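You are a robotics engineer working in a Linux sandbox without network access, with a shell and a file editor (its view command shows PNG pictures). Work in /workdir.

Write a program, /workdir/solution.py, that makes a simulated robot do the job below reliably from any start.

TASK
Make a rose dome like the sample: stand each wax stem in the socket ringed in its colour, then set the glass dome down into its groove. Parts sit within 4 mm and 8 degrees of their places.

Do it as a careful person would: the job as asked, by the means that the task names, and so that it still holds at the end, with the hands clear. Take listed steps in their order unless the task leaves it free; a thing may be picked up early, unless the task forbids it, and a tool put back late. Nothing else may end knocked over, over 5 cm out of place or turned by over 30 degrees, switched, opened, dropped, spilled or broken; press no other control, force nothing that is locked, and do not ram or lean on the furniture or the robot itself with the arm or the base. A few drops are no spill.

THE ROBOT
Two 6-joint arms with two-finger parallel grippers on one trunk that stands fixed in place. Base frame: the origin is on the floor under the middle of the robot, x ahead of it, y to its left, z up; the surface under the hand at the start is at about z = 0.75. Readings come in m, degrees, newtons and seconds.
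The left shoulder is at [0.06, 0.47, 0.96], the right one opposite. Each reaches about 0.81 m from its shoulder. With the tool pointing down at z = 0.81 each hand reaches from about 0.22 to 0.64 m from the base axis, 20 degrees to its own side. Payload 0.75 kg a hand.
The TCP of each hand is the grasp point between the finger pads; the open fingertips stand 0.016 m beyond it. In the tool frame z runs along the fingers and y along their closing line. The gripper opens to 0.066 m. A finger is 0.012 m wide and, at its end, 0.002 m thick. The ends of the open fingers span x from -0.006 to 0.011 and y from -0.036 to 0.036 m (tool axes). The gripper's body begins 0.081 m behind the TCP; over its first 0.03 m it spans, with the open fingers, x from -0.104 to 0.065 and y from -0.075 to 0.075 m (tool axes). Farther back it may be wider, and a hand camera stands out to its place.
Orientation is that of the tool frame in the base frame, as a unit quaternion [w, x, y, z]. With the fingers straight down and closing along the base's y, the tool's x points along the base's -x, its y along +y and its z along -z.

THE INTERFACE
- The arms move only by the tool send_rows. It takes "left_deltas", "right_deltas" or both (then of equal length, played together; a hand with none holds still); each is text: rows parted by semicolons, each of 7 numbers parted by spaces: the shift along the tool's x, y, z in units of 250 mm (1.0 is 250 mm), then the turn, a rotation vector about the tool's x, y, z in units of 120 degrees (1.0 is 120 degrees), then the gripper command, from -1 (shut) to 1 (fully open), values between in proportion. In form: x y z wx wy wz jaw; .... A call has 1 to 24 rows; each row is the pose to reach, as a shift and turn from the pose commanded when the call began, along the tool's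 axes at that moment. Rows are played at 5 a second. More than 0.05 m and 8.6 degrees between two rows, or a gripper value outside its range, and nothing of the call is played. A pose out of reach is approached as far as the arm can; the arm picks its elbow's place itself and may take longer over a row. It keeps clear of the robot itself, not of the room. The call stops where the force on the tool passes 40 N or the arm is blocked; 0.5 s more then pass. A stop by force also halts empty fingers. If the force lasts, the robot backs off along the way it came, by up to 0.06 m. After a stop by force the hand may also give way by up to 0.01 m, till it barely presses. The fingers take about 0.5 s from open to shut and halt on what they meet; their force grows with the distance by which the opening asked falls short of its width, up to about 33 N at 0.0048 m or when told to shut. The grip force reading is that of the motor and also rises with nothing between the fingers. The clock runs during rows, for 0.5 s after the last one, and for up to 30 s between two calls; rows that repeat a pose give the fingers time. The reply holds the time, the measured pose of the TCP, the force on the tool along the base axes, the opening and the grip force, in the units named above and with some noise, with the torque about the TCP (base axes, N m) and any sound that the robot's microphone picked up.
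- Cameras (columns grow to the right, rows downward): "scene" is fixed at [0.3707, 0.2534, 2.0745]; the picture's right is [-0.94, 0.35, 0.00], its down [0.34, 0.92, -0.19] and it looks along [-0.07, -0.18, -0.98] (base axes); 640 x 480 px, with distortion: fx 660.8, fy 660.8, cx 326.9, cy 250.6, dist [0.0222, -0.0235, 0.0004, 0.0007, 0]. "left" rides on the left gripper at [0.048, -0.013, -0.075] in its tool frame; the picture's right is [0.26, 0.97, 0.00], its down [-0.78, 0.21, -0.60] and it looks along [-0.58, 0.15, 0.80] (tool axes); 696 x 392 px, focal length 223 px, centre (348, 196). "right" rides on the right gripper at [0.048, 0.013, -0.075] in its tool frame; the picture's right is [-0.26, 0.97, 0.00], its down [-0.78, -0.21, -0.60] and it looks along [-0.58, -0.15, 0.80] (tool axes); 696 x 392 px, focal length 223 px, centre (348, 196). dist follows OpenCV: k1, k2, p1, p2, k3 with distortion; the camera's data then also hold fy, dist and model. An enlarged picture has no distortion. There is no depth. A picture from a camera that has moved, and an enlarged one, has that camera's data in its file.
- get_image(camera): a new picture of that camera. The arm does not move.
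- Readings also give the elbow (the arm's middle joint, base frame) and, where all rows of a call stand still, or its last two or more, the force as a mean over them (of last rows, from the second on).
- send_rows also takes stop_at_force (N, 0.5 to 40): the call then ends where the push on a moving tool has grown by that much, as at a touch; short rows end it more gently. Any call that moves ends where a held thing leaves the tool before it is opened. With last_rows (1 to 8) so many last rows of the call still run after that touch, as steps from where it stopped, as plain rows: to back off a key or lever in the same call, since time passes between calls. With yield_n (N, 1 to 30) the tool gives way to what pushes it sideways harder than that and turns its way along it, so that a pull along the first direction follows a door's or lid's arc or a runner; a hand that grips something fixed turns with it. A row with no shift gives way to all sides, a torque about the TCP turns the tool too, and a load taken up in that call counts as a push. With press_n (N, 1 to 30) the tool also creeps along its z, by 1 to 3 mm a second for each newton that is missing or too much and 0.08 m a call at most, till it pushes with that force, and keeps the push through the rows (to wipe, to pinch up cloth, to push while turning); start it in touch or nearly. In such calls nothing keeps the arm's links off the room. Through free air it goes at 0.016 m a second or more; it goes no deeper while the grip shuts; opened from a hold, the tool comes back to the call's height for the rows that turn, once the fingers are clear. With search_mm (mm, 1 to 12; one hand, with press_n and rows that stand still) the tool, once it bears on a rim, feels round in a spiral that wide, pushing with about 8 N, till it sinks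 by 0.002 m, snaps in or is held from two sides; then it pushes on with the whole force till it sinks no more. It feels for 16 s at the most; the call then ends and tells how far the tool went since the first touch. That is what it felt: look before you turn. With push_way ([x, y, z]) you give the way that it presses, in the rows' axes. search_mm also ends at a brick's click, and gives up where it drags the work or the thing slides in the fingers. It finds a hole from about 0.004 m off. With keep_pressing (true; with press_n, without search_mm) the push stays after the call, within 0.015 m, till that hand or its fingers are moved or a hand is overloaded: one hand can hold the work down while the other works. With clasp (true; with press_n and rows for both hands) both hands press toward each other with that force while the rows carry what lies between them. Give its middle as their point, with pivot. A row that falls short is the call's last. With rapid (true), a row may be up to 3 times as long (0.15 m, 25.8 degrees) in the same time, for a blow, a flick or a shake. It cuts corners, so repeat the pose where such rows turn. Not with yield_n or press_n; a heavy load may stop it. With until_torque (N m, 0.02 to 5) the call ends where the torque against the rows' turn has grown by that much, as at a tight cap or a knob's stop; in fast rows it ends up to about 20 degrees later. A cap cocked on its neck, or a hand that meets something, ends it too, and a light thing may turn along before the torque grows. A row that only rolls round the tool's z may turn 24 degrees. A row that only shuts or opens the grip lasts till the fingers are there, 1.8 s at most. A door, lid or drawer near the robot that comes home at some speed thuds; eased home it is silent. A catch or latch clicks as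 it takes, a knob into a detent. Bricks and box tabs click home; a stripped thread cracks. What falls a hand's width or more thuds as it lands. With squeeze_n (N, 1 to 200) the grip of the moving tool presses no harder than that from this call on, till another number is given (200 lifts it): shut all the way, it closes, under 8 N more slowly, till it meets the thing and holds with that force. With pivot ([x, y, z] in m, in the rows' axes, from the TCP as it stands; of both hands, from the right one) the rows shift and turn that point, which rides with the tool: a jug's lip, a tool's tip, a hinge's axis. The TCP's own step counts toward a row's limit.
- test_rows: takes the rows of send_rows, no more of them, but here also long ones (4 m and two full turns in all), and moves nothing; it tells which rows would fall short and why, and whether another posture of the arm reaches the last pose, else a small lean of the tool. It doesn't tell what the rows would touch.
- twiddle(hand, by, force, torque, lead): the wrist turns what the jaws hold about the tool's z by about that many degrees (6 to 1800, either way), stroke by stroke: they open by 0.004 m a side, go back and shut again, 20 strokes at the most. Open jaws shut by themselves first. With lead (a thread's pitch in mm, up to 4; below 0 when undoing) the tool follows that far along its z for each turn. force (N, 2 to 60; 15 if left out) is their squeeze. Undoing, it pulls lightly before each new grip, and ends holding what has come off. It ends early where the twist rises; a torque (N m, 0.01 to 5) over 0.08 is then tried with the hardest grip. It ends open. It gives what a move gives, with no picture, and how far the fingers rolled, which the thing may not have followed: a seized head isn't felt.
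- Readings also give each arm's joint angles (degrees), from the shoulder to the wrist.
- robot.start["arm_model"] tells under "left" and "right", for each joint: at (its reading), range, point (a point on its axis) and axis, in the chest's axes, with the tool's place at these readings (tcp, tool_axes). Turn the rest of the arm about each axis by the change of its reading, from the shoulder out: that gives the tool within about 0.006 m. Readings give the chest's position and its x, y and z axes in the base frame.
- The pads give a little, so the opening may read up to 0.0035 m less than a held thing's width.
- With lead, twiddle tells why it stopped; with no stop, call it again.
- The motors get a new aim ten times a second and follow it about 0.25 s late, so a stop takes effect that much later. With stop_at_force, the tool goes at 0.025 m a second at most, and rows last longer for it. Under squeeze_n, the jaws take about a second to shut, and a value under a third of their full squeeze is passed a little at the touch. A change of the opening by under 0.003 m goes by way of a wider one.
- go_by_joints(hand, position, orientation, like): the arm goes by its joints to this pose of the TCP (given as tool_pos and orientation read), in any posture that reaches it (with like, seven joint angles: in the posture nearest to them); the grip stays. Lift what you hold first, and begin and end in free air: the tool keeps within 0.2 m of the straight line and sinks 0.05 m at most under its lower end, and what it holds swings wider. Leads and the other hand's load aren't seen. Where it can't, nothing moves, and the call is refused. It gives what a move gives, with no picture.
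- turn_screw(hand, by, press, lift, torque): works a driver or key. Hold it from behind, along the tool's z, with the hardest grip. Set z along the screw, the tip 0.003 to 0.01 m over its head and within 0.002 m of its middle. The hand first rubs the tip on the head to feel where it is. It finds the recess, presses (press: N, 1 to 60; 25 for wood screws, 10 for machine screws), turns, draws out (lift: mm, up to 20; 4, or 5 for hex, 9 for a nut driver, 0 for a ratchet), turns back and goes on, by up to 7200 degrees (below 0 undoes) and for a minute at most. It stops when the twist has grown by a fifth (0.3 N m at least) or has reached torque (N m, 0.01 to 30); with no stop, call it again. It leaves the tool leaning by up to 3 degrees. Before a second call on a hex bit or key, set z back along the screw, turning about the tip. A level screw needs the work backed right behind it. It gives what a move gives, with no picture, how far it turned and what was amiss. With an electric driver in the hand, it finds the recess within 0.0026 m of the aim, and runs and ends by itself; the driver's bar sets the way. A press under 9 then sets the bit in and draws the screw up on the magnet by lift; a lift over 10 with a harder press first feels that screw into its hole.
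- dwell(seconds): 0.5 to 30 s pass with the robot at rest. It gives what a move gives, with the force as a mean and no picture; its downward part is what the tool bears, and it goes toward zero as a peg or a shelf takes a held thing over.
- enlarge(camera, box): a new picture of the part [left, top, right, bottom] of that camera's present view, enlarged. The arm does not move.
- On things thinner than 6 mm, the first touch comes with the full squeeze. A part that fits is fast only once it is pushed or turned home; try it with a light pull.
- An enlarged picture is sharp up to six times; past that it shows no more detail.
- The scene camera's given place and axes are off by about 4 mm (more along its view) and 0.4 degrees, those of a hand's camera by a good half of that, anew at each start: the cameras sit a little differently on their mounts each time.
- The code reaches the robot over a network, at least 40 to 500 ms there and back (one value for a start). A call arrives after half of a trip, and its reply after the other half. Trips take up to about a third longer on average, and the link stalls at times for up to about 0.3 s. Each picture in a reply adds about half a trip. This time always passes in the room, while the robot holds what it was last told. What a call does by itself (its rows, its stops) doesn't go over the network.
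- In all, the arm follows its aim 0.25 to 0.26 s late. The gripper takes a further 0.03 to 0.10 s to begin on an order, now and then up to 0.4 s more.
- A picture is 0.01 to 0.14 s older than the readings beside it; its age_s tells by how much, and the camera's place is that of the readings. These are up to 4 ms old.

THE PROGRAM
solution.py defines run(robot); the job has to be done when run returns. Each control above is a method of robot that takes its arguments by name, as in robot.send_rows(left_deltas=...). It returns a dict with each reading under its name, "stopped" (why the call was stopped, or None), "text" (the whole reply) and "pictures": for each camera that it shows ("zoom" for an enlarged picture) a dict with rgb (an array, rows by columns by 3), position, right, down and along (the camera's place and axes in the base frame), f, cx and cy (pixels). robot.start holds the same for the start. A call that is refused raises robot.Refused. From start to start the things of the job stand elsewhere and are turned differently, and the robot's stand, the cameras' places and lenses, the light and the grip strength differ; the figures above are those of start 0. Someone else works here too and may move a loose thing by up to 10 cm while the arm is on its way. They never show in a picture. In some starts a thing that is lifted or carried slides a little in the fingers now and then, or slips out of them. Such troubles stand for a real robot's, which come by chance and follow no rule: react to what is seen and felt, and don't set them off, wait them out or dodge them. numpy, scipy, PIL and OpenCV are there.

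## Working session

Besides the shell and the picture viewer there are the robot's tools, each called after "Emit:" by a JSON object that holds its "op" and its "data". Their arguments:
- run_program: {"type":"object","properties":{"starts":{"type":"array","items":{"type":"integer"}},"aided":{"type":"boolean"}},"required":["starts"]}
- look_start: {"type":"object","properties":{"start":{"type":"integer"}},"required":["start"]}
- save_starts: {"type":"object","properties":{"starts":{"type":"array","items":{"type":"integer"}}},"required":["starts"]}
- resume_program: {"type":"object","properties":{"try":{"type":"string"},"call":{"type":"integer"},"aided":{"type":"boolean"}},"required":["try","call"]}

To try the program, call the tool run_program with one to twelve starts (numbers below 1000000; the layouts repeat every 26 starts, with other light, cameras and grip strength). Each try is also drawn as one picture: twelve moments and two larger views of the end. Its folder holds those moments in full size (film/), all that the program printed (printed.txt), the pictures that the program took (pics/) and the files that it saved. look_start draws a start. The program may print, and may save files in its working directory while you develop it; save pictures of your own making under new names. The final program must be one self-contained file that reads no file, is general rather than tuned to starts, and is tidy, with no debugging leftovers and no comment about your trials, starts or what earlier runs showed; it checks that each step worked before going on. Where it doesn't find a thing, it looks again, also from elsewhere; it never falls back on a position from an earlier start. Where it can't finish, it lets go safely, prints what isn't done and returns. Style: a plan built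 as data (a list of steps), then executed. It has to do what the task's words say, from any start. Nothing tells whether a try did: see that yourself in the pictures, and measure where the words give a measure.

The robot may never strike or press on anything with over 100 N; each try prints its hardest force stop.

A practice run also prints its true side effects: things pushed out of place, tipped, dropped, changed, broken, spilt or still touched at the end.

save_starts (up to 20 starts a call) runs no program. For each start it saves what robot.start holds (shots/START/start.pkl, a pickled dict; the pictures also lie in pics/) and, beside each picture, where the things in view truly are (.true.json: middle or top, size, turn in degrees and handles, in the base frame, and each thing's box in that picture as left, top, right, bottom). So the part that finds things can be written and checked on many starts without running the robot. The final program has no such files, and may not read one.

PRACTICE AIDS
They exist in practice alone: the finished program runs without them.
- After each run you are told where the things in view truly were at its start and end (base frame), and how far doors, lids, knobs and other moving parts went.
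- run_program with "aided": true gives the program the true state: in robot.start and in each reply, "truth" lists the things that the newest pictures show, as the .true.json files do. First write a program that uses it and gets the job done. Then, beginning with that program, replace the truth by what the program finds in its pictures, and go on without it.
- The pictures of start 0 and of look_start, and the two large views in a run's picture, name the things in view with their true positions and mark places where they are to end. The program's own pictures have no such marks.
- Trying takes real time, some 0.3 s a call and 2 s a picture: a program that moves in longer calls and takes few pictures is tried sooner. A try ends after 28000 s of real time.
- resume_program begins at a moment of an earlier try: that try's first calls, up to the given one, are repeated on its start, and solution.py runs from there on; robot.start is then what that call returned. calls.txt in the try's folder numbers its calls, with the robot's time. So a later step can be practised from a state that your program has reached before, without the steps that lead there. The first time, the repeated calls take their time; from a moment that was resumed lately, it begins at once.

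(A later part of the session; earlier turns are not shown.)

```bash
cd /workdir; cat src/50_survey.py src/60_rig.py
```

```text
# ---------------------------------------------------------------- finding things in a top view

WORK_DEPTH = 0.365


def blobs(view, material, blur, least):
    """The pixels at which a blurred material peaks, strongest first."""
    field = cv2.GaussianBlur(view.field(material) * view.seen, (0, 0), blur)
    peaks = (field >= cv2.dilate(field, np.ones((15, 15), np.uint8))) & (field > least)
    rows, columns = np.nonzero(peaks)
    found = []
    for pixel in np.stack([columns, rows], axis=1)[np.argsort(-field[peaks])][:400]:
        if all(norm(pixel - other) > 2 * blur for other in found):
            found.append(pixel)
    return found


def find_plinth(top, planted):
    """The frame of the plinth whose rings are not under glass, or None."""
    brown = top.field("brown")
    offsets = np.hypot(*np.mgrid[-68:69, -68:69])
    inside, outside = (offsets > 40) & (offsets < 56), (offsets > 61) & (offsets < 68)
    top.fields["disc", 0] = cv2.filter2D(brown, -1, inside / inside.sum() - outside / outside.sum())
    options = [align_plinth(top.around(pixel, 80),
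                            pose(rot_z(turn), top.on_level(pixel, TABLE + PLINTH_HEIGHT)), planted, 0.01)
               for pixel in blobs(top, "disc", 2, 0.35)[:4] for turn in rad(np.arange(0, 360, 6))]
    frame, score = max(options, key=lambda option: option[1], default=(None, 0))
    if score < 0.7:
        return None
    clear = top.hiding([standing_stem(frame, name) for name in planted], 1)
    return fit_outline([clear], RINGS + [PLINTH_BODY], frame, 0.005 * LEVEL, 0.1 * UP, slack=0).frame


def find_table_edge(top, plinth):
    """The x of the table's near edge: the first long step down in brightness before the plinth."""
    column, row = top.project(plinth[:3, 3]).astype(int)
    shade, seen = (image[row:, max(column - 350, 0):column + 350]
                   for image in (top.field("shade"), top.seen))
    share = np.sum((shade[4:] - shade[:-4] > 0.15) * seen[4:], axis=1) / (seen[4:].sum(axis=1) + 1)
    return top.on_level([column, row + 4 + np.argmax(np.append(share, 1) > 0.55)], TABLE)[0]


def find_clutter(top, edge):
    """A line (y values, x values) behind the work strip, beyond which bulky things stand or
    nothing is seen."""
    front, back = top.project(np.outer([edge, edge + WORK_DEPTH], [1, 0, 0]) + TABLE * UP)[:, 1].astype(int)
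    light = cv2.morphologyEx(cv2.blur(top.rgb[..., 2] * top.seen, (5, 5)), cv2.MORPH_CLOSE, np.ones((27, 27)))
    taken = light[back::-1][:150] < 0.86 * np.median(light[back:front][top.seen[back:front] > 0])
    rows = back - np.argmax(np.pad(taken, ((0, 1), (0, 0)), constant_values=True), axis=0)
    x, y, _ = top.on_level(list(enumerate(rows))[::-5], TABLE).T
    return y, np.min(x + 1.5 * abs(y[:, None] - y), axis=1)


def find_domes(top):
    """The domes that stand or lie on the table, and those that stand on a plinth."""
    def dome_at(pixel, knob_height, axis=UP):
        guess = axis_frame(top.on_level(pixel, TABLE + knob_height) - KNOB_HEIGHT * axis, axis)
        upward = abs(guess[2, :3])
        return fit_outline([top], Dome.pieces, guess, 0.004 * (1 - upward), 0.1 * upward * LEVEL,
                           (0.007, 0.004, 0.002), pivot=KNOB_HEIGHT)

    loose, mounted, strays = [], [], []
    for pixel in blobs(top, "gold", 6, 0.4)[:8]:
        raised, plain = (dome_at(pixel, KNOB_HEIGHT + floor) for floor in (PLINTH_HEIGHT - GROOVE_DEPTH, 0))
        base = fit_outline([top], [PLINTH_BODY], shifted(raised.frame, GROOVE_DEPTH * UP),
                           0.004 * LEVEL, 0, (0.007, 0.004, 0.002))
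        if base.support[0, 0] > 0.35:
            mounted += [Dome(raised.frame)] * bool(raised.support.mean() > 0.45)
        elif plain.support.min() > 0.55:
            loose.append(Dome(plain.frame))
        else:
            strays.append(pixel)
    if strays and not loose:
        fit = max((dome_at(pixel, DOME_RADIUS, axis) for pixel in strays for axis in circle(1, 0, 36)),
                  key=lambda fit: fit.strength)
        loose += [Dome(fit.frame)] * bool(fit.support.min() > 0.55)
    return loose, mounted


def find_block(top):
    """The drying block's frame, or None."""
    wood = (top.field("wood") * top.seen > 0.4).astype(np.uint8)
    wood = cv2.morphologyEx(wood, cv2.MORPH_CLOSE, np.ones((9, 9), np.uint8))
    wood = cv2.morphologyEx(wood, cv2.MORPH_OPEN, cv2.getStructuringElement(cv2.MORPH_ELLIPSE, (41, 41)))
    for shape in cv2.findContours(wood, cv2.RETR_EXTERNAL, cv2.CHAIN_APPROX_SIMPLE)[0]:
        rim = top.on_level(shape[:, 0], TABLE + BLOCK_SIZE[2] / 2)
        (x, y), sides, turn = cv2.minAreaRect((1000 * rim[:, :2]).astype(np.float32))
        if np.allclose(np.sort(sides)[::-1] / 1000, BLOCK_SIZE[:2], atol=0.03):
            guess = pose(rot_z(rad(turn + 90 * (sides[1] > sides[0]))), [x / 1000, y / 1000, TABLE])
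            return fit_outline([top], [BLOCK], guess, 0.005 * LEVEL, 0.05 * UP, (0.008, 0.003)).frame
    return None


def find_stems(top, colour, count):
    """Up to `count` lying or leaning stems of a colour, the clearest first."""
    rises, bearings = grid([lying_slope(colour), rad(30), rad(45)], rad(np.arange(0, 360, 1.5))).T
    axes = direction(bearings, rises)
    heights = TABLE + STALK_RADIUS + head_middle(colour) * axes[:, 2]
    options = []
    for pixel in blobs(top, colour, 5, 0.45 if colour == "green" else 0.25)[:8]:
        for nudge in itertools.product((-3, 0, 3), repeat=2):
            heads = top.on_level(pixel + nudge, heights)
            scores = stem_scores(top, colour, heads, axes, 0.001) * np.where(rises > rad(20), 0.8, 1)
            best = np.argmax(scores)
            options.append((scores[best], pixel, heads[best], axes[best]))
    found = []
    for score, pixel, head, axis in sorted(options, key=lambda option: -option[0]):
        taken = [top.project(np.linspace(*stem.ends, 20)) for stem in found]
        if score > 0.35 and all(norm(line - pixel, axis=1).min() > 9 for line in taken):
            found.append(Stem(axis_frame(head - head_middle(colour) * axis, axis), colour))
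    return found[:count]


# ---------------------------------------------------------------- the bench

CORD_HEIGHT, ODDMENT_HEIGHT, CLUTTER_HEIGHT = 0.012, 0.05, 0.115
DECK_FRONT, DECK_TOP = 0.185, 0.84


def beyond(*excess):
    """Signed distance to a box or cylinder, from how far points are past each of its bounds."""
    excess = np.stack(excess)
    return norm(np.maximum(excess, 0), axis=0) + np.minimum(excess.max(axis=0), 0)


def distance_to_balls(points, spheres):
    """Distance to a cluster of spheres; only a lower bound for points far from it."""
    distance = np.full(points.shape[:-1], np.inf)
    for group in np.array_split(spheres, len(spheres) // 40 + 1):
        middle = group[:, :3].mean(axis=0)
        gaps = norm(points - middle, axis=-1) - np.max(norm(group[:, :3] - middle, axis=1) + group[:, 3])
        near = gaps < 0.1
        gaps[near] = np.min(cdist(points[near], group[:, :3]) - group[:, 3], axis=1)
        distance = np.minimum(distance, gaps)
    return distance


def gap_between(spheres, others):
    """The clearance between each set of spheres and some other spheres."""
    return np.min(distance_to_balls(spheres[..., :3], others) - spheres[..., 3], axis=-1)


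class Bench:
    """Where everything on the table stands. Behind the work strip, low things are taken to lie everywhere."""

    def __init__(self):
        self.plinth = self.edge = self.clutter = self.dome = self.block = None
        self.samples = []
        self.loose = []
        self.planted = set()

    def socket(self, name):
        return apply(self.plinth, SOCKETS[name][1][None])[0]

    def standing(self, without=()):
        return [standing_stem(self.plinth, name) for name in self.planted if name not in without]

    def masked(self, view, part, without=()):
        """A view of a part in which the edges that could be taken for its own are hidden."""
        view = view.hiding(self.standing(without), 2)
        pieces = [PLINTH_BODY] if isinstance(part, Dome) else [ring for ring in RINGS if ring.material == "green"]
        view.hide([apply(self.plinth, piece.corners) for piece in pieces])
        return view

    def is_on_plinth(self, dome):
        return not dome.is_lying and norm((dome.frame - self.plinth)[:2, 3]) < PLINTH_RADIUS

    def free_socket(self, colour, *preferred):
        return next(name for name in (*preferred, *SOCKETS) if SOCKETS[name][0] == colour and name not in self.planted)

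    def remove(self, part):
        self.loose = [stem for stem in self.loose if stem is not part]
        self.dome = None if part is self.dome else self.dome

    def missing(self, colour):
        """How many stems of a colour are neither planted nor known to lie somewhere."""
        return (sum(ring == colour for ring, _ in SOCKETS.values())
                - sum(stem.colour == colour for stem in self.loose + self.standing()))

    def above_table(self, points):
        return beyond(points[..., 2] - TABLE, self.edge - 0.004 - points[..., 0])

    def distance(self, points, without=()):
        """From points to the nearest thing on the table, leaving out the parts and names given."""
        def cylinder(middle, radius, top):
            offset = points - middle
            return beyond(np.hypot(offset[..., 0], offset[..., 1]) - radius, offset[..., 2] - top)

        ahead, height = self.edge + WORK_DEPTH - points[..., 0], points[..., 2] - TABLE
        gaps = [beyond(ahead - 0.01, height - CORD_HEIGHT), beyond(ahead + 0.03, height - ODDMENT_HEIGHT),
                beyond(np.interp(points[..., 1], *self.clutter) - points[..., 0], height - CLUTTER_HEIGHT),
                beyond(points[..., 0] - DECK_FRONT, points[..., 2] - DECK_TOP)]
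        if "plinth" not in without:
            gaps += [cylinder(self.plinth[:3, 3], PLINTH_RADIUS, -0.009), cylinder(self.plinth[:3, 3], 0.04, 0)]
        gaps += [cylinder(dome.foot, 0.08, 0.025) for dome in self.samples]
        if self.block is not None:
            local = abs(apply(inverse(self.block), points))
            gaps.append(beyond(*np.moveaxis(local - BLOCK_SIZE * [0.5, 0.5, 1], -1, 0)))
        gaps += [distance_to_balls(points, part.balls)
                 for part in [self.dome, *self.samples, *self.loose, *self.standing(without)]
                 if part and part not in without]
        return np.min(gaps, axis=0)

    def room(self, spheres, without=(), table=True):
        """The clearance of each set of spheres."""
        gaps = self.distance(spheres[..., :3], without)
        if table:
            gaps = np.minimum(gaps, self.above_table(spheres[..., :3]))
        return np.min(gaps - spheres[..., 3], axis=-1)

    def read_fixtures(self, top):
        """Takes the domes, the plinth, the table's edge and the block from a top view."""
        loose, mounted = find_domes(top)
        ours = [dome for dome in mounted if self.plinth is not None and self.is_on_plinth(dome)]
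        self.samples = [dome for dome in mounted if dome not in ours] or self.samples
        plinth = find_plinth(top.hiding(self.samples), self.planted)
        self.dome = self.dome or next(iter(loose + ours * (plinth is None)), None)
        if plinth is not None:
            stayed = self.plinth is not None and norm((plinth - self.plinth)[:3, 3]) < 0.006
            self.plinth = pose((self.plinth if stayed else plinth)[:3, :3], plinth[:3, 3])
        if self.edge is None and self.plinth is not None:
            self.edge = find_table_edge(top, self.plinth)
            self.clutter = find_clutter(top, self.edge)
        if self.edge is not None:
            depth = top.on_level(grid([0], range(len(top.seen))), TABLE)[:, 0] - self.edge
            top.seen[(depth < -0.05) | (depth > WORK_DEPTH + 0.03)] = 0
        block = find_block(top)
        self.block = self.block if block is None else block

    def read_stems(self, top):
        """Adds the stems that a top view shows and that are still missing."""
        top = top.hiding(self.samples)
        top.hide(self.dome.solids[1:] if self.dome else [], 4)
        top.hide([apply(self.plinth, ring.corners) for ring in RINGS], 1)
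        for colour in "red", "yellow", "pink", "green":
            if self.missing(colour):
                self.loose += find_stems(top.hiding(self.loose + self.standing(), 2), colour,
                                         self.missing(colour))


# ---------------------------------------------------------------- moving and looking

PARKED = rad([-35, -25, 100, 0, 105, 0])


def awkwardness(q):
    """A cost for postures near a joint's end, a straight wrist or a straight elbow."""
    ends = np.minimum(q - JOINT_LOW, JOINT_HIGH - q)
    cost = (np.sum(ramp(ends, rad(12), 0) ** 2, axis=-1) + 3 * ramp(abs(q[..., 4]), rad(28), rad(8)) ** 2
            + 2 * ramp(q[..., 2], rad(45), rad(15)) ** 2)
    return np.where(np.all(ends > rad(3), axis=-1), cost, np.inf)


class Rig:
    """The two arms, the cameras and what is known of the bench."""

    def __init__(self, robot):
        self.robot = robot
        self.arms = [Arm(robot, "left"), Arm(robot, "right")]
        self.eyes = Eyes(robot, {arm.name: arm for arm in self.arms})
        self.bench = Bench()
        self.random = np.random.default_rng(0)
        self.setbacks = 0

    def scatter(self, count):
        """Random costs that make a repeated step choose differently."""
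        return 0.25 * self.setbacks * self.random.random(count)

    def imagined(self, planted=(), without=()):
        """The rig as it would be with more sockets filled or some loose parts gone."""
        rig = copy(self)
        rig.bench = copy(self.bench)
        rig.bench.planted = {*self.bench.planted, *planted}
        for part in without:
            rig.bench.remove(part)
        return rig

    def other(self, arm):
        return self.arms[arm is self.arms[0]]

    def apart(self, arm, spheres):
        """The clearance between each set of spheres and the other arm."""
        other = self.other(arm)
        return gap_between(spheres, np.vstack(other.body(np.array([other.tip, *other.claimed]))))

    def room(self, arm, tips):
        """An arm's clearance at each tip pose. Room beside the glass, which tips easily, counts for less."""
        spheres, dome = arm.body(tips), self.bench.dome
        room = np.minimum(self.bench.room(spheres), self.apart(arm, spheres) - 0.015)
        if dome:
            offset, radius = spheres[..., :3] - dome.foot, spheres[..., 3]
            berth = beyond(0.3 * (norm(offset[..., :2], axis=-1) - DOME_RADIUS - radius),
                           offset[..., 2] - dome.length - radius)
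            room = np.minimum(room, 0.021 + np.maximum(berth.min(axis=1), 0))
        return room

    def detours(self, start, goal):
        """Ever wider ways from one posture to another, as lists of stops."""
        def raised(q, angle):
            return q - rad([0, angle, 0, 0, 0, 0])

        yield []
        for first, second in (6, 6), (0, 12), (12, 0), (12, 12), (0, 26), (26, 0), (26, 26), (42, 42):
            yield [raised(q, angle) for q, angle in ((start, first), (goal, second)) if angle]
        for _ in range(15):
            middle = raised((start + goal) / 2, 30) + rad(20) * self.random.normal(size=6)
            yield [raised(start, 15), np.clip(middle, JOINT_LOW + 0.5, JOINT_HIGH - 0.3), raised(goal, 15)]

    def find_way(self, arm, goal, margin):
        """The stops of a way to a posture that keeps a margin from everything but near its ends, or None."""
        best, least = None, 0.7 * margin
        for detour in self.detours(arm.q, goal):
            stops = [arm.q, *detour, goal]
            tips = np.array([arm.tip_at(q) for a, b in zip(stops, stops[1:])
                             for q in np.linspace(a, b, int(np.max(abs(b - a) * [3, 3, 3, 1, 1, 1]) / rad(5)) + 2)])
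            room = self.room(arm, tips)
            due = np.min([room[end] + 0.25 * norm((tips - tips[end])[:, :3, 3], axis=1) for end in (0, -1)], axis=0)
            lack = np.max(np.minimum(due, margin) - room)
            if lack < least and room.min() > min(0.003, room[0] - 0.002):
                best, least = stops, lack
            if least < 0.004:
                break
        return best

    def travel(self, arm, goals, margin=0.05):
        """Brings an arm to the first of some postures to which there is a way."""
        way = next(filter(None, (self.find_way(arm, goal, wanted) for wanted in (margin, margin / 2)
                                 for goal in np.atleast_2d(goals))), None)
        if way is None:
            raise Setback(f"there is no free way for the {arm.name} arm")
        for stop in way[1:]:
            arm.swing_to(stop)

    def park(self, arm):
        if np.max(abs(arm.q - PARKED)) > rad(5):
            self.travel(arm, PARKED)
        if not arm.held and arm.jaw < FULL_OPENING - 0.001:
            arm.set_jaw(FULL_OPENING)

    def viewpoints(self, arm, target, distances, count=5000):
        """Random postures in which the hand's camera looks past the fingers at a target: joint
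        angles, tip poses and the directions from the target to the camera."""
        sides = direction(self.random.uniform(0, 2 * np.pi, count),
                          np.arcsin(self.random.uniform(0.2, 1, count)))
        gaze = swing(unit([0.028, 0, 0] - arm.eye[:3, 3]), UP)
        axes = axes_from(-sides, self.random.normal(size=(count, 3))) @ gaze
        tips = pose(axes, target + sides * self.random.uniform(*distances, (count, 1)) - axes @ arm.eye[:3, 3])
        q = arm.postures(tips)
        rows, ways = np.nonzero((awkwardness(q) < 1.2) & (q[..., 2] > rad(40)))
        return q[rows, ways], tips[rows], sides[rows]

    def watch(self, arm, points, cost, distances=(0.17, 0.3), without=()):
        """Takes a hand's camera to a free view of some points, from the side that costs least."""
        target = points.mean(axis=0)
        q, tips, sides = self.viewpoints(arm, target, distances)
        cameras, local = (tips @ arm.eye)[:, :3, 3], apply(inverse(tips @ arm.eye), points)
        outside = np.max(abs(local[..., :2]) - local[..., 2:] * HAND_LENS[1:3] / HAND_LENS[0], axis=(1, 2))
        costs = (cost(sides) + 0.3 * awkwardness(q) + 0.08 * norm(q - arm.q, axis=1) + self.scatter(len(q))
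                 + 2 * norm(cameras - target, axis=1) + 3 * ramp(outside, -0.02, 0.02))
        checked = np.full(len(q), np.inf)
        for rows in np.array_split(np.argsort(costs), len(q) // 150 + 1):
            if not len(rows) or np.sum(checked < costs[rows[0]]) >= 8:
                break
            sight = balls(np.linspace(points[:, None], cameras[rows], 50, axis=2)[:, :, 1:-8], 0)
            in_tip = balls(apply(inverse(tips[rows]), sight[..., :3]), 0)
            free = np.min([self.bench.room(sight, without, table=False), self.apart(arm, sight),
                           gap_between(in_tip, hand_balls(arm.opening))], axis=0)
            hidden, room = ramp(free, 0.004, -0.002), self.room(arm, tips[rows])
            checked[rows] = np.where(room > 0.02, costs[rows] + hidden.max(axis=0) + 3 * hidden.mean(axis=0)
                                     + 2 * ramp(room, 0.05, 0), np.inf)
        best = np.argsort(checked)[[0, 1, 3, 7, 15, 30]]
        self.travel(arm, q[best[np.isfinite(checked[best])]])

    def sight_plinth(self, arm, reach, tilt=0.0):
        """The plinth's frame as it shows to a hand's camera."""
        bench = self.bench
        view = self.eyes.look(arm.name, apply(bench.plinth, PLINTH_BODY.corners), 0.005 + reach)
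        view = view.hiding([hand.carried for hand in self.arms if isinstance(hand.held, Stem)])
        frame, support = fit_plinth(view, bench.plinth, bench.planted, reach, tilt)
        if support < (0.55 if tilt else 0.33):
            raise Setback("the plinth is not where it was seen")
        return frame

    def view_by_plinth(self, arm, points, margin):
        """A hand camera's view of some points, its place set right by the plinth that it also sees."""
        frame = self.sight_plinth(arm, 0.012)
        error = (frame - self.bench.plinth)[:3, 3]
        if norm(error) > 0.01:
            raise Setback("the plinth has been moved")
        self.bench.plinth = shifted(frame, -error)
        view = self.eyes.look(arm.name, points, margin + norm(error))
        view.camera = shifted(view.camera, -error)
        return view


def clear_the_view(rig):
    """Raises both arms and swings them out to the sides."""
    for arm in rig.arms:
        arm.swing_to(np.concatenate([arm.q[:1], PARKED[1:5], arm.q[5:]]))
    for arm in rig.arms:
        arm.swing_to(PARKED)


def top_views(rig):
    """Views of the whole bench: the scene camera's, then those of the hands from high over it."""
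    yield top_view(rig.eyes.tiles("scene"))
    for arm in rig.arms:
        for bearing in 15, 55:
            rig.travel(arm, PARKED + rad([bearing + 35, 15, -15, 0, 10, 0]))
            tiles = rig.eyes.tiles(arm.name)
            rig.park(arm)
            yield top_view(tiles)


def survey(rig):
    """Finds the plinth, the dome and the stems that are not yet planted."""
    bench = rig.bench
    for arm in rig.arms:
        rig.park(arm)
    bench.dome, bench.loose = None, []
    for top in top_views(rig):
        bench.read_fixtures(top)
        if bench.plinth is not None:
            bench.read_stems(top)
            if bench.dome and not any(map(bench.missing, STEM_LENGTH)):
                return
    if bench.plinth is None:
        raise Setback("the plinth is not to be seen")


def calibrate(rig, arm, count=10):
    """Shows a hand's camera the plinth from many postures and fits the arm's errors to that."""
    plinth = rig.bench.plinth
    arm.errors = np.zeros(len(ERROR_SIZE))
    q, tips, sides = rig.viewpoints(arm, plinth[:3, 3], (0.17, 0.33), 1200)
    q, tips = q[sides[:, 2] > 0.6], tips[sides[:, 2] > 0.6]
    room = np.concatenate([rig.room(arm, part) for part in np.array_split(tips, 6)])
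    sightings, visited = [], []
    while len(sightings) < count and len(visited) < len(sightings) + 5:
        margin = 0.075 if len(sightings) < 2 else 0.055 if len(sightings) < 4 else 0.045
        novelty = np.min([norm((q - other) / q.std(axis=0), axis=1) for other in visited] or [0], axis=0)
        visited.append(q[np.argmax(novelty - 0.4 * norm(q - arm.q, axis=1) - 1000 * np.maximum(margin - room, 0))])
        with suppress(Setback):
            rig.travel(arm, visited[-1], margin)
            frame = rig.sight_plinth(arm, 0.05 if len(sightings) < 3 else 0.02, tilt=0.08)
            sightings.append((arm.q, inverse(arm.tip @ arm.eye) @ frame))
            misses = arm.calibrate(sightings, plinth)
    if len(sightings) < count or np.sort(misses)[-3] > 0.0016:
        raise Setback(f"the {arm.name} camera's views of the plinth do not agree")
    survey(rig)
    if norm((rig.bench.plinth - plinth)[:3, 3]) > 0.002:
        raise Setback("the plinth has been moved")
```

```bash
cd /workdir; cat src/70_grips.py
```

```text
# ---------------------------------------------------------------- choosing grips

APPROACH, STAGING, HOVER = 0.04, 0.06, 0.01
PLANTING_LEANS = rad([48, 54, 60, 66, 72])
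CARRYING_LEANS = rad([40, 55, 70, 85, 100, 115, 130, -55, -70, -85, -100, -115, -130])
HEAD_LEANS = rad([55, 70, 90, 110, 125, 135, 142, -38, -43, -48, -55, -70, -90, -110, -125])
RELOCATION_COST, HEAD_GRIP_COST, HOPELESS = 2.0, 1.8, 10.0
STALK_WIDTHS, HEAD_WIDTHS, KNOB_WIDTHS = (0.0012, 0.0049), (0.003, 0.034), (0.017, 0.028)

# Ways to straddle a stalk: the fingers' opening, their skew in degrees, and a price.
OPENINGS = [(0.016, 0, 0.0), (0.011, 0, 0.3), (0.017, -20, 0.9), (0.017, 20, 0.9), (0.024, -38, 1.6), (0.024, 38, 1.6)]


@dataclass
class Reach:
    """A tip pose, what it costs, and the posture from which the hand moves in to it."""
    cost: float
    tip: np.ndarray
    posture: np.ndarray


@dataclass
class Grip(Reach):
    """A way to take a part; `direct` if the part can go to its place without a new grip. The
    fingers come with an `opening` and go the last `advance` as they close; a `squeeze` in newtons
    brings them to between two `widths`."""
    arm: Arm
    part: Part
    opening: float
    widths: tuple
    squeeze: float = FULL_SQUEEZE
    advance: float = 0.0
    direct: bool = True

    @property
    def held(self):
        return in_hand(self.tip, self.part)


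def in_hand(tip, part):
    """A part in the frame of a tip, squared and centred between the fingers as their grip leaves it."""
    frame = inverse(tip) @ part.frame
    place, axis = -frame[:3, 3] @ frame[:3, 2], unit(frame[:3, 2] * [1, 0, 1])
    side = np.cross([0, 1, 0], axis)
    return replace(part, frame=pose(axes_from(axis, -side if side[2] > 0 else side),
                                    (frame[:3, 3] + place * frame[:3, 2]) * [1, 0, 1] - place * axis))


def backed_off(tips, distance):
    return shifted(tips, -distance * tips[..., :3, 2])


def on_approach(tips, distance):
    """Tip poses on the way down to a grip, which lies between the fingers' line and the vertical."""
    closing = tips[..., :3, 1]
    return shifted(tips, distance * unit(unit(UP - closing * closing[..., 2:]) - tips[..., :3, 2]))


def release_opening(stem):
    """A sprig drops with its leaves between the fingers; a rose only needs its stalk freed."""
    return 0.013 if stem.is_rose else 0.034


def cheapest(options):
    return min((option for option in options if option and option.cost < HOPELESS),
               key=lambda option: option.cost, default=None)


def reach_costs(rig, arm, stations, without, wanted=0.008):
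    """For (stack of tip poses, opening) stations passed one after another: what each pass costs
    in awkwardness and lack of room, and the posture in which it begins. The first station is
    reached by a swing, and needs more room."""
    q = np.stack([arm.postures(tips) for tips, _ in stations])
    costs = awkwardness(q).max(axis=0) + HOPELESS * np.any(abs(np.diff(q, axis=0)) > rad(50), axis=(0, 3))
    ways, costs = costs.argmin(axis=1), costs.min(axis=1)
    room = np.where(costs < HOPELESS, np.inf, -np.inf)
    for index, (tips, opening) in reversed(list(enumerate(stations))):
        for rows in np.array_split(np.nonzero(room > -0.004)[0], len(costs) // 300 + 1):
            body = arm.body(tips[rows], opening)
            floor = np.min(rig.bench.above_table(body) - body[..., 3], axis=1)
            gap = rig.bench.room(body, without, table=False) - (0.007 if index == 0 else 0)
            room[rows] = np.where(floor < -0.0005, -np.inf, np.minimum(room[rows], gap))
    costs += np.where(room > -0.004, ramp(room, wanted, 0) ** 2 + 4 * ramp(room, 0.001, -0.004), np.inf)
    return costs, q[0, np.arange(len(ways)), ways]


def stalk_grips(frames, leans, places, rolls):
    """Tip poses that touch stalks at `places` from the foot. The hand comes from the stalks' x
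    side, turned by `rolls`; its fingers make the angles `leans` with the way to the foot, which
    is on the camera's side where the angle is positive."""
    fingers = -direction(np.asarray(rolls), np.pi / 2 - np.abs(leans))
    return frames @ pose(axes_from(fingers, np.multiply.outer(-np.sign(leans), UP)), np.multiply.outer(places, UP))


def deepest_bite(bench, tips, opening, most):
    """How far the open fingers can go on from each tip pose before they meet the table."""
    ends = apply(tips, np.vstack([solid[:4] for solid in finger_solids(opening)]))
    return np.minimum(bench.above_table(ends).min(axis=1) / np.maximum(-tips[:, 2, 2], 0.1), most)


def taking_costs(rig, arm, tips, opening, stem):
    return reach_costs(rig, arm, [(station, opening) for station in (
        on_approach(tips, APPROACH), shifted(tips, APPROACH * UP), tips)], [stem])


def stalk_options(rig, arm, stem, leans, low_places=()):
    """The cheapest grip on a stem for each lean and place on its stalk. Where the fingers cannot
    stand square to the stalk they stand askew, and swivel the stem as they close."""
    places = np.linspace(0.016, bare_length(stem.colour) - 0.004, 7) if stem.is_rose else [0.014, 0.016, 0.018]
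    lean, place, roll = grid(leans, [*low_places, *places], rad([0, -10, 10, -20, 20, -32, 32, -45, 45])).T
    square = stalk_grips(pose(axes_from(stem.axis, UP), stem.foot), lean, place, roll)
    best = {}
    for opening, skew, price in OPENINGS:
        if any(grip.cost < price - 0.3 for grip in best.values()):
            break
        tips = pose(rot_z(rad(skew)) @ square[:, :3, :3], square[:, :3, 3])
        entry, bite = (deepest_bite(rig.bench, tips, width, 0.005) for width in (opening, 0.006))
        entries, tips = (backed_off(tips, -depth[:, None]) for depth in (entry, bite))
        crowding = gap_between(carry(backed_off(square, -bite[:, None]), hand_balls(2 * STALK_RADIUS)),
                               stem.balls[stem.balls[:, 3] > 0.003])
        if skew:
            crowding = np.minimum(crowding, gap_between(carry(entries, hand_balls(opening)), stem.balls) - 0.001)
        costs, q = taking_costs(rig, arm, entries, opening, stem)
        costs += (price + 2 * roll ** 2 + 4 * abs(roll * rad(skew)) + 2 * ramp(bite, 0.0045, 0.001) ** 2
                  + ramp(crowding, 0.002, -0.002) ** 2 + ramp(place, 0.014, 0.004) + rig.scatter(len(costs)))
        for k in np.nonzero((costs < HOPELESS) & (bite > 0.001) & (crowding > -0.002))[0]:
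            grip = Grip(costs[k], tips[k], q[k], arm, stem, opening, STALK_WIDTHS, advance=bite[k] - entry[k])
            best[lean[k], place[k]] = cheapest([best.get((lean[k], place[k])), grip])
    return list(best.values())


def head_options(rig, arm, stem):
    """Light grips on a stem's head, for where its stalk is out of reach."""
    opening = 0.046 if stem.is_rose else 0.038
    lean, skew = grid(HEAD_LEANS, rad(np.arange(-60, 61, 12))).T
    tips = stalk_grips(pose(axes_from(heading(np.arctan2(*stem.axis[1::-1]) + skew), UP), stem.head),
                       lean, 0 * lean, 0 * lean)
    bite = deepest_bite(rig.bench, tips, opening, 0.009) - 0.001
    tips = backed_off(tips, -bite[:, None])
    costs, q = taking_costs(rig, arm, tips, opening, stem)
    costs += (HEAD_GRIP_COST + 1.5 * skew ** 2 + 0.3 * np.cos(lean) ** 2 + HOPELESS * ramp(bite, 0.004, 0) ** 2
              + HOPELESS * ramp(gap_between(carry(tips, hand_balls(opening)), stem.balls), 0.004, 0) ** 2)
    return [Grip(costs[k], tips[k], q[k], arm, stem, opening, HEAD_WIDTHS, LIGHT_SQUEEZE)
            for k in np.nonzero(costs < HOPELESS)[0]]


def carrying_options(rig, arm, stem):
    return stalk_options(rig, arm, stem, CARRYING_LEANS, (0.006, 0.01)) + head_options(rig, arm, stem)


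def sinking_depth(held):
    """How deep a held stem can be put into its socket before the fingers come near the plinth."""
    ends = apply(inverse(held.frame), finger_section(0, 0))
    return min(SOCKET_DEPTH - 0.002, ends[:, 2].min() - 0.0015)


def planting(rig, arm, held, name, without=()):
    """The best way to bring a held stem to a socket."""
    bench, depth, opening = rig.bench, sinking_depth(held), release_opening(held)
    frames = pose(axes_from(UP, heading(rad(np.arange(0, 360, 8.0)))), bench.socket(name) - depth * UP)
    tips = frames @ inverse(held.frame)
    entry = [backed_off(shifted(tips, (depth + HOVER) * UP), share * STAGING) for share in (1, 0.5, 0.25, 0)]
    costs, q = reach_costs(rig, arm, [(station, 2 * STALK_RADIUS) for station in entry]
                           + [(backed_off(tips, 0.02), opening), (tips, opening)], [*without, "plinth"], 0.005)
    passing = np.min([bench.room(carry(station, held.balls), without) for station in entry], axis=0)
    foot_off_view = angle_between(held.foot - arm.eye[:3, 3], arm.eye[:3, 2])
    costs += (4 * ramp(passing, 0.003, -0.006) + ramp(depth, 0.016, 0.006) ** 2 + HOPELESS * (depth < 0.006)
              + 2 * ramp(foot_off_view, rad(28), rad(46)) ** 2 + rig.scatter(len(costs)))
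    k = np.argmin(costs)
    return Reach(costs[k], tips[k], q[k])


def handy_holds(colour):
    """Stems in the hand as they are usually held."""
    top = bare_length(colour) - 0.008
    holds = [(66, top)] + ([] if colour == "green" else [(54, 0.026), (54, top - 0.008)])
    return [Stem(inverse(backed_off(stalk_grips(pose(), rad(lean), place, 0.0), -0.003)), colour)
            for lean, place in holds]


def planting_cost(rig, arm, name, without=()):
    """What it costs an arm to serve a socket with a stem held as it likes."""
    return min(HOPELESS, *(planting(rig, arm, held, name, without).cost for held in handy_holds(SOCKETS[name][0])))


def planting_order(rig):
    """The two far sprigs first, then the rest in the order that leaves the hands most room and
    does not take leaves past low rose heads."""
    bench = rig.bench

    @cache
    def trouble(name, earlier):
        costs = [planting_cost(rig.imagined({*first, *earlier}), arm, name, bench.loose) for arm in rig.arms]
        brushing = sum(ramp(STEM_LENGTH[SOCKETS[rose][0]], 0.095, 0.07) for rose in earlier)
        return 2 * min(costs) + 0.3 * min(max(costs), 3) + 8 * brushing * (name in sprigs)

    sprigs = [name for name in SOCKETS if SOCKETS[name][0] == "green"]
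    first = sorted(sprigs, key=lambda name: -bench.socket(name)[0])[:2]
    return [*first, *min(itertools.permutations(name for name in SOCKETS if name not in first),
                         key=lambda rest: sum(trouble(name, frozenset(rest[:k])) for k, name in enumerate(rest)))]


def resting_places(rig, stem, name):
    """Frames of free places to lay a stem, and what it would cost to plant it from each."""
    bench = rig.bench
    x, y, bearing = grid(bench.edge + np.arange(0.08, WORK_DEPTH - 0.05, 0.025),
                         np.arange(-0.45, 0.5, 0.035), rad(np.arange(0, 360, 24))).T
    axes = direction(bearing, np.full(len(x), lying_slope(stem.colour)))
    feet = np.stack([x, y, np.full(len(x), TABLE + 0.002)], axis=1) - axes * LEVEL * stem.length / 2
    lines = np.linspace(feet, feet + stem.length * axes, 5, axis=1)
    room = np.minimum(bench.room(balls(lines, 0), [stem], table=False), lines[..., 0].min(axis=1) - bench.edge - 0.02)
    frames, room = pose(axes_from(axes, UP), feet)[room > 0.025], room[room > 0.025]
    tips = stalk_grips(frames, rad(60), 0.024, 0.0)
    costs = np.min([reach_costs(rig.imagined(SOCKETS), arm, [(tips, 0.022)], [stem], 0.02)[0]
                    + min(planting_cost(rig, arm, name, [stem]), 4) for arm in rig.arms], axis=0)
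    costs += (0.5 * ramp(room, 0.06, 0.02) + norm(frames[:, :3, 3] - stem.foot, axis=1)
              + 0.4 * ramp(norm((frames - bench.plinth)[:, :3, 3], axis=1), 0.22, 0.18))
    good, fair, _ = np.split(np.argsort(costs), [max(np.sum(costs < costs.min() + more), 1) for more in (2.5, 5)])
    chosen = np.concatenate([good[::len(good) // 400 + 1], fair[::len(fair) // 150 + 1]])
    return frames[chosen], costs[chosen]


def laying(rig, grip, held, places):
    """The best way to lay a held stem in one of some resting places."""
    tips, opening = places[0] @ inverse(held.frame), max(grip.opening, 0.018)
    lowest = apply(tips, np.vstack(finger_solids(opening)))[..., 2].min()
    tips = shifted(tips, max(TABLE + 0.001 - lowest, 0) * UP)
    costs, q = reach_costs(rig, grip.arm, [(station, opening) for station in (
        shifted(tips, APPROACH * UP), backed_off(tips, APPROACH), tips)], [grip.part], 0.015)
    k = np.argmin(costs + places[1])
    return Reach(0.5 * costs[k] + places[1][k], tips[k], q[k])


def best_grip(options, leaving, most=40):
    """The grip that costs least for taking and leaving together, or None."""
    best = None
    for grip in sorted(options, key=lambda grip: grip.cost)[:most]:
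        if best is None or grip.cost < best.cost:
            best = cheapest([best, replace(grip, cost=grip.cost + leaving(grip).cost)])
    return best


def planting_grip(rig, stem, name):
    """The best grip for standing a stem in a socket straight from where it lies, or None."""
    return cheapest(best_grip(stalk_options(rig, arm, stem, PLANTING_LEANS),
                              lambda grip: planting(rig, grip.arm, grip.held, name, [stem])) for arm in rig.arms)


def carrying_grip(rig, stem, name):
    """The best grip for laying a stem down where it is easy to take for a socket, or None."""
    places = resting_places(rig, stem, name)
    grip = cheapest(best_grip(carrying_options(rig, arm, stem), lambda grip: laying(rig, grip, grip.held, places), 12)
                    for arm in rig.arms)
    return grip and replace(grip, cost=min(grip.cost + RELOCATION_COST, HOPELESS - 1), direct=False)


def stem_grip(rig, stems, name):
    """The best grip on any of some stems while a socket is being served, direct or not, or None."""
    grip = cheapest(planting_grip(rig, stem, name) for stem in stems if stem.colour == SOCKETS[name][0])
    if grip and grip.cost < RELOCATION_COST + 1:
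        return grip
    return cheapest([grip, *(carrying_grip(rig, stem, rig.bench.free_socket(stem.colour, name)) for stem in stems)])


def taking_cost(rig, stem):
    return min((grip.cost for arm in rig.arms for grip in carrying_options(rig, arm, stem)), default=HOPELESS)


def handling_cost(rig, stem, name):
    """How hard a stem is to take, or to leave somewhere once it is taken."""
    grip = stem_grip(rig, [stem], name)
    if grip is None:
        return HOPELESS
    return grip.cost if grip.cost < 1.5 else max(taking_cost(rig, stem), grip.cost - 1.5)


def gets_hemmed_in(rig, stem):
    """Whether a loose stem will be much harder to take once the others stand."""
    bench = rig.bench
    now = rig.imagined(without=[*bench.loose, bench.dome])
    later = now.imagined(SOCKETS.keys() - {bench.free_socket(stem.colour)})
    return norm(stem.middle - bench.plinth[:3, 3]) < 0.22 and taking_cost(later, stem) > taking_cost(now, stem) + 0.7


def hindrance(rig, parts, cost):
    """Of some loose parts, the one that is most to blame for a high cost, or None."""
    def left_with(kept):
        return cost(rig.imagined(without=[part for part in parts if part not in kept]))

    present, patience = cost(rig) if parts else 0, 1 / (1 + 0.25 * rig.setbacks)
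    if present < 3.5 * patience or present < left_with([]) + 2 * patience:
        return None
    return min(parts, key=lambda part: (left_with(set(parts) - {part}) - 0.1 * left_with([part])
                                        + isinstance(part, Dome)))


def next_part(rig, name):
    """The part to be moved next for a socket: one that keeps the hands from it, a stem that would get
    hemmed in, or the handiest stem of its colour; or else whatever keeps the hands from that stem."""
    def serving_cost(state):
        costs = [planting_cost(state, arm, name) for arm in rig.arms]
        return min(costs) + 0.05 * max(costs)

    bench = rig.bench
    parts = [part for part in (*bench.loose, bench.dome) if part]
    own = [stem for stem in bench.loose if stem.colour == SOCKETS[name][0]]
    if not own:
        raise Setback(f"no stem for the {name} is to be seen")
    urgent = (stem for stem in sorted(bench.loose, key=own.count) if rig.setbacks < 2 and gets_hemmed_in(rig, stem))
    part = hindrance(rig, parts, serving_cost) or next(urgent, None)
    if part is None:
        grip = stem_grip(rig, own, name) if len(own) > 1 else None
        part = grip.part if grip else own[rig.setbacks % len(own)]
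    if isinstance(part, Dome):
        return part
    near = [other for other in parts if other is not part and gap_between(part.balls, other.balls) < 0.15]
    return hindrance(rig, near, lambda state: handling_cost(state, part, name)) or part


DOME_LIFT = PLINTH_HEIGHT - SOCKET_DEPTH + max(STEM_LENGTH.values()) + 0.02


def aloft(place):
    """Where the rim of a dome is carried over a place: high enough to clear the tallest stem."""
    return place * LEVEL + (TABLE + DOME_LIFT) * UP


def dome_way(bench, start, end):
    """The stops of a carried dome between two places, bent around whatever stands that tall."""
    aside = np.cross(UP, unit(end - start))
    ways = np.array([aloft(np.array([start, (start + end) / 2 + bend * aside, end]))
                     for bend in (0, 0.05, -0.05, 0.1, -0.1, 0.15, -0.15)])
    rims = np.linspace(ways[:, :-1], ways[:, 1:], 12, axis=2).reshape(len(ways), -1, 1, 3) + circle(DOME_RADIUS, 0, 12)
    room = bench.room(balls(rims, 0), [bench.dome, *SOCKETS]).min(axis=1)
    return ways[np.argmax(np.minimum(room, 0.018))]


def dome_grip(rig, place):
    """The best grip on the dome's knob for setting it down at a place, and the tip poses that carry it
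    until it hangs over there. A lying dome is held lightly and across its axis, so that it swings upright."""
    dome = rig.bench.dome
    bearings = rad(np.arange(0, 360, 180 if dome.is_lying else 15)) + dome.is_lying * np.arctan2(*dome.axis[1::-1])
    tilt, bearing, turn = grid(rad([-5, -15, -25, -35, -45, -55, -65, 5, 15, 30, 45, 60]), bearings,
                               rad([0, -20, 20, -45, 45])).T

    def tips(foot, share):
        frames = pose(axes_from(UP, heading(bearing + share * turn)), foot)
        return backed_off(stalk_grips(frames, tilt, np.full(len(tilt), KNOB_HEIGHT), 0 * tilt), -0.011)

    take = tips(dome.hanging.foot, 0)
    rims = [place + 0.012 * UP] if dome.is_lying else dome_way(rig.bench, dome.foot, place)
    stops = list(map(tips, rims, (0, 0.5, 1)))
    stations = [(station, FULL_OPENING) for station in (on_approach(take, STAGING), take, *stops, tips(place, 1))]
    on_glass = gap_between(carry(take, hand_balls(0.023)), dome.balls[:-1]) < -0.002
    squeeze, options = LIGHT_SQUEEZE if dome.is_lying else FULL_SQUEEZE, []
    for arm in rig.arms:
        costs, q = reach_costs(rig, arm, stations, [dome], 0.03)
        costs += (0.5 * (abs(tilt) - 0.4) ** 2 + 0.5 * (tilt > 0) + 0.3 * abs(turn) + HOPELESS * on_glass
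                  + rig.scatter(len(costs)))
        k = np.argmin(costs)
        options.append((Grip(costs[k], take[k], q[k], arm, dome, FULL_OPENING, KNOB_WIDTHS, squeeze),
                        [stop[k] for stop in stops]))
    grip, way = min(options, key=lambda option: option[0].cost)
    if grip.cost > HOPELESS:
        raise Setback("neither hand can carry the dome")
    return grip, way


def needed_room(rig):
    """The spheres that the arms would fill to take the loose stems and to plant them, if the dome
    were not there, each set with a weight."""
    bench, free = rig.bench, rig.imagined(without=[rig.bench.dome])
    for stem in bench.loose:
        grip = cheapest(grip for arm in rig.arms for grip in carrying_options(free, arm, stem))
        if grip:
            yield grip.arm.body(grip.tip[None], grip.opening)[0], np.clip(4 * taking_cost(rig, stem), 0.5, 3)
        for arm in rig.arms:
            reach = planting(free, arm, handy_holds(stem.colour)[0], bench.free_socket(stem.colour), bench.loose)
            if reach.cost < 3:
                yield arm.body(reach.tip[None], 2 * STALK_RADIUS)[0], 0.6 / len(bench.loose)


def spare_place(rig):
    """Another place for the dome, which leaves the hands their ways to the stems and to the plinth."""
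    bench = rig.bench
    places = grid(bench.edge + np.arange(0.07, WORK_DEPTH - 0.06, 0.02),
                  bench.dome.middle[1] + np.arange(-0.3, 0.31, 0.02), [TABLE])
    domes = carry(pose(position=places), Dome(pose()).balls)
    room = bench.room(domes, [bench.dome], table=False)
    moves = norm((places - bench.dome.middle) * LEVEL, axis=1)
    stretch = cdist(places, [arm.shoulder for arm in rig.arms]).min(axis=1)
    costs = (2 * ramp(room, 0.06, 0) ** 2 + HOPELESS * (room < 0.01) + moves + 3 * ramp(moves, 0.05, 0.02)
             + ramp(stretch, 0.62, 0.7) + ramp(norm(places - bench.plinth[:3, 3] + [0.05, 0, 0], axis=1), 0.2, 0.15)
             + sum(weight * ramp(gap_between(domes, spheres), 0.025, 0) for spheres, weight in needed_room(rig)))
    return places[np.argmin(costs + rig.scatter(len(places)))]
```

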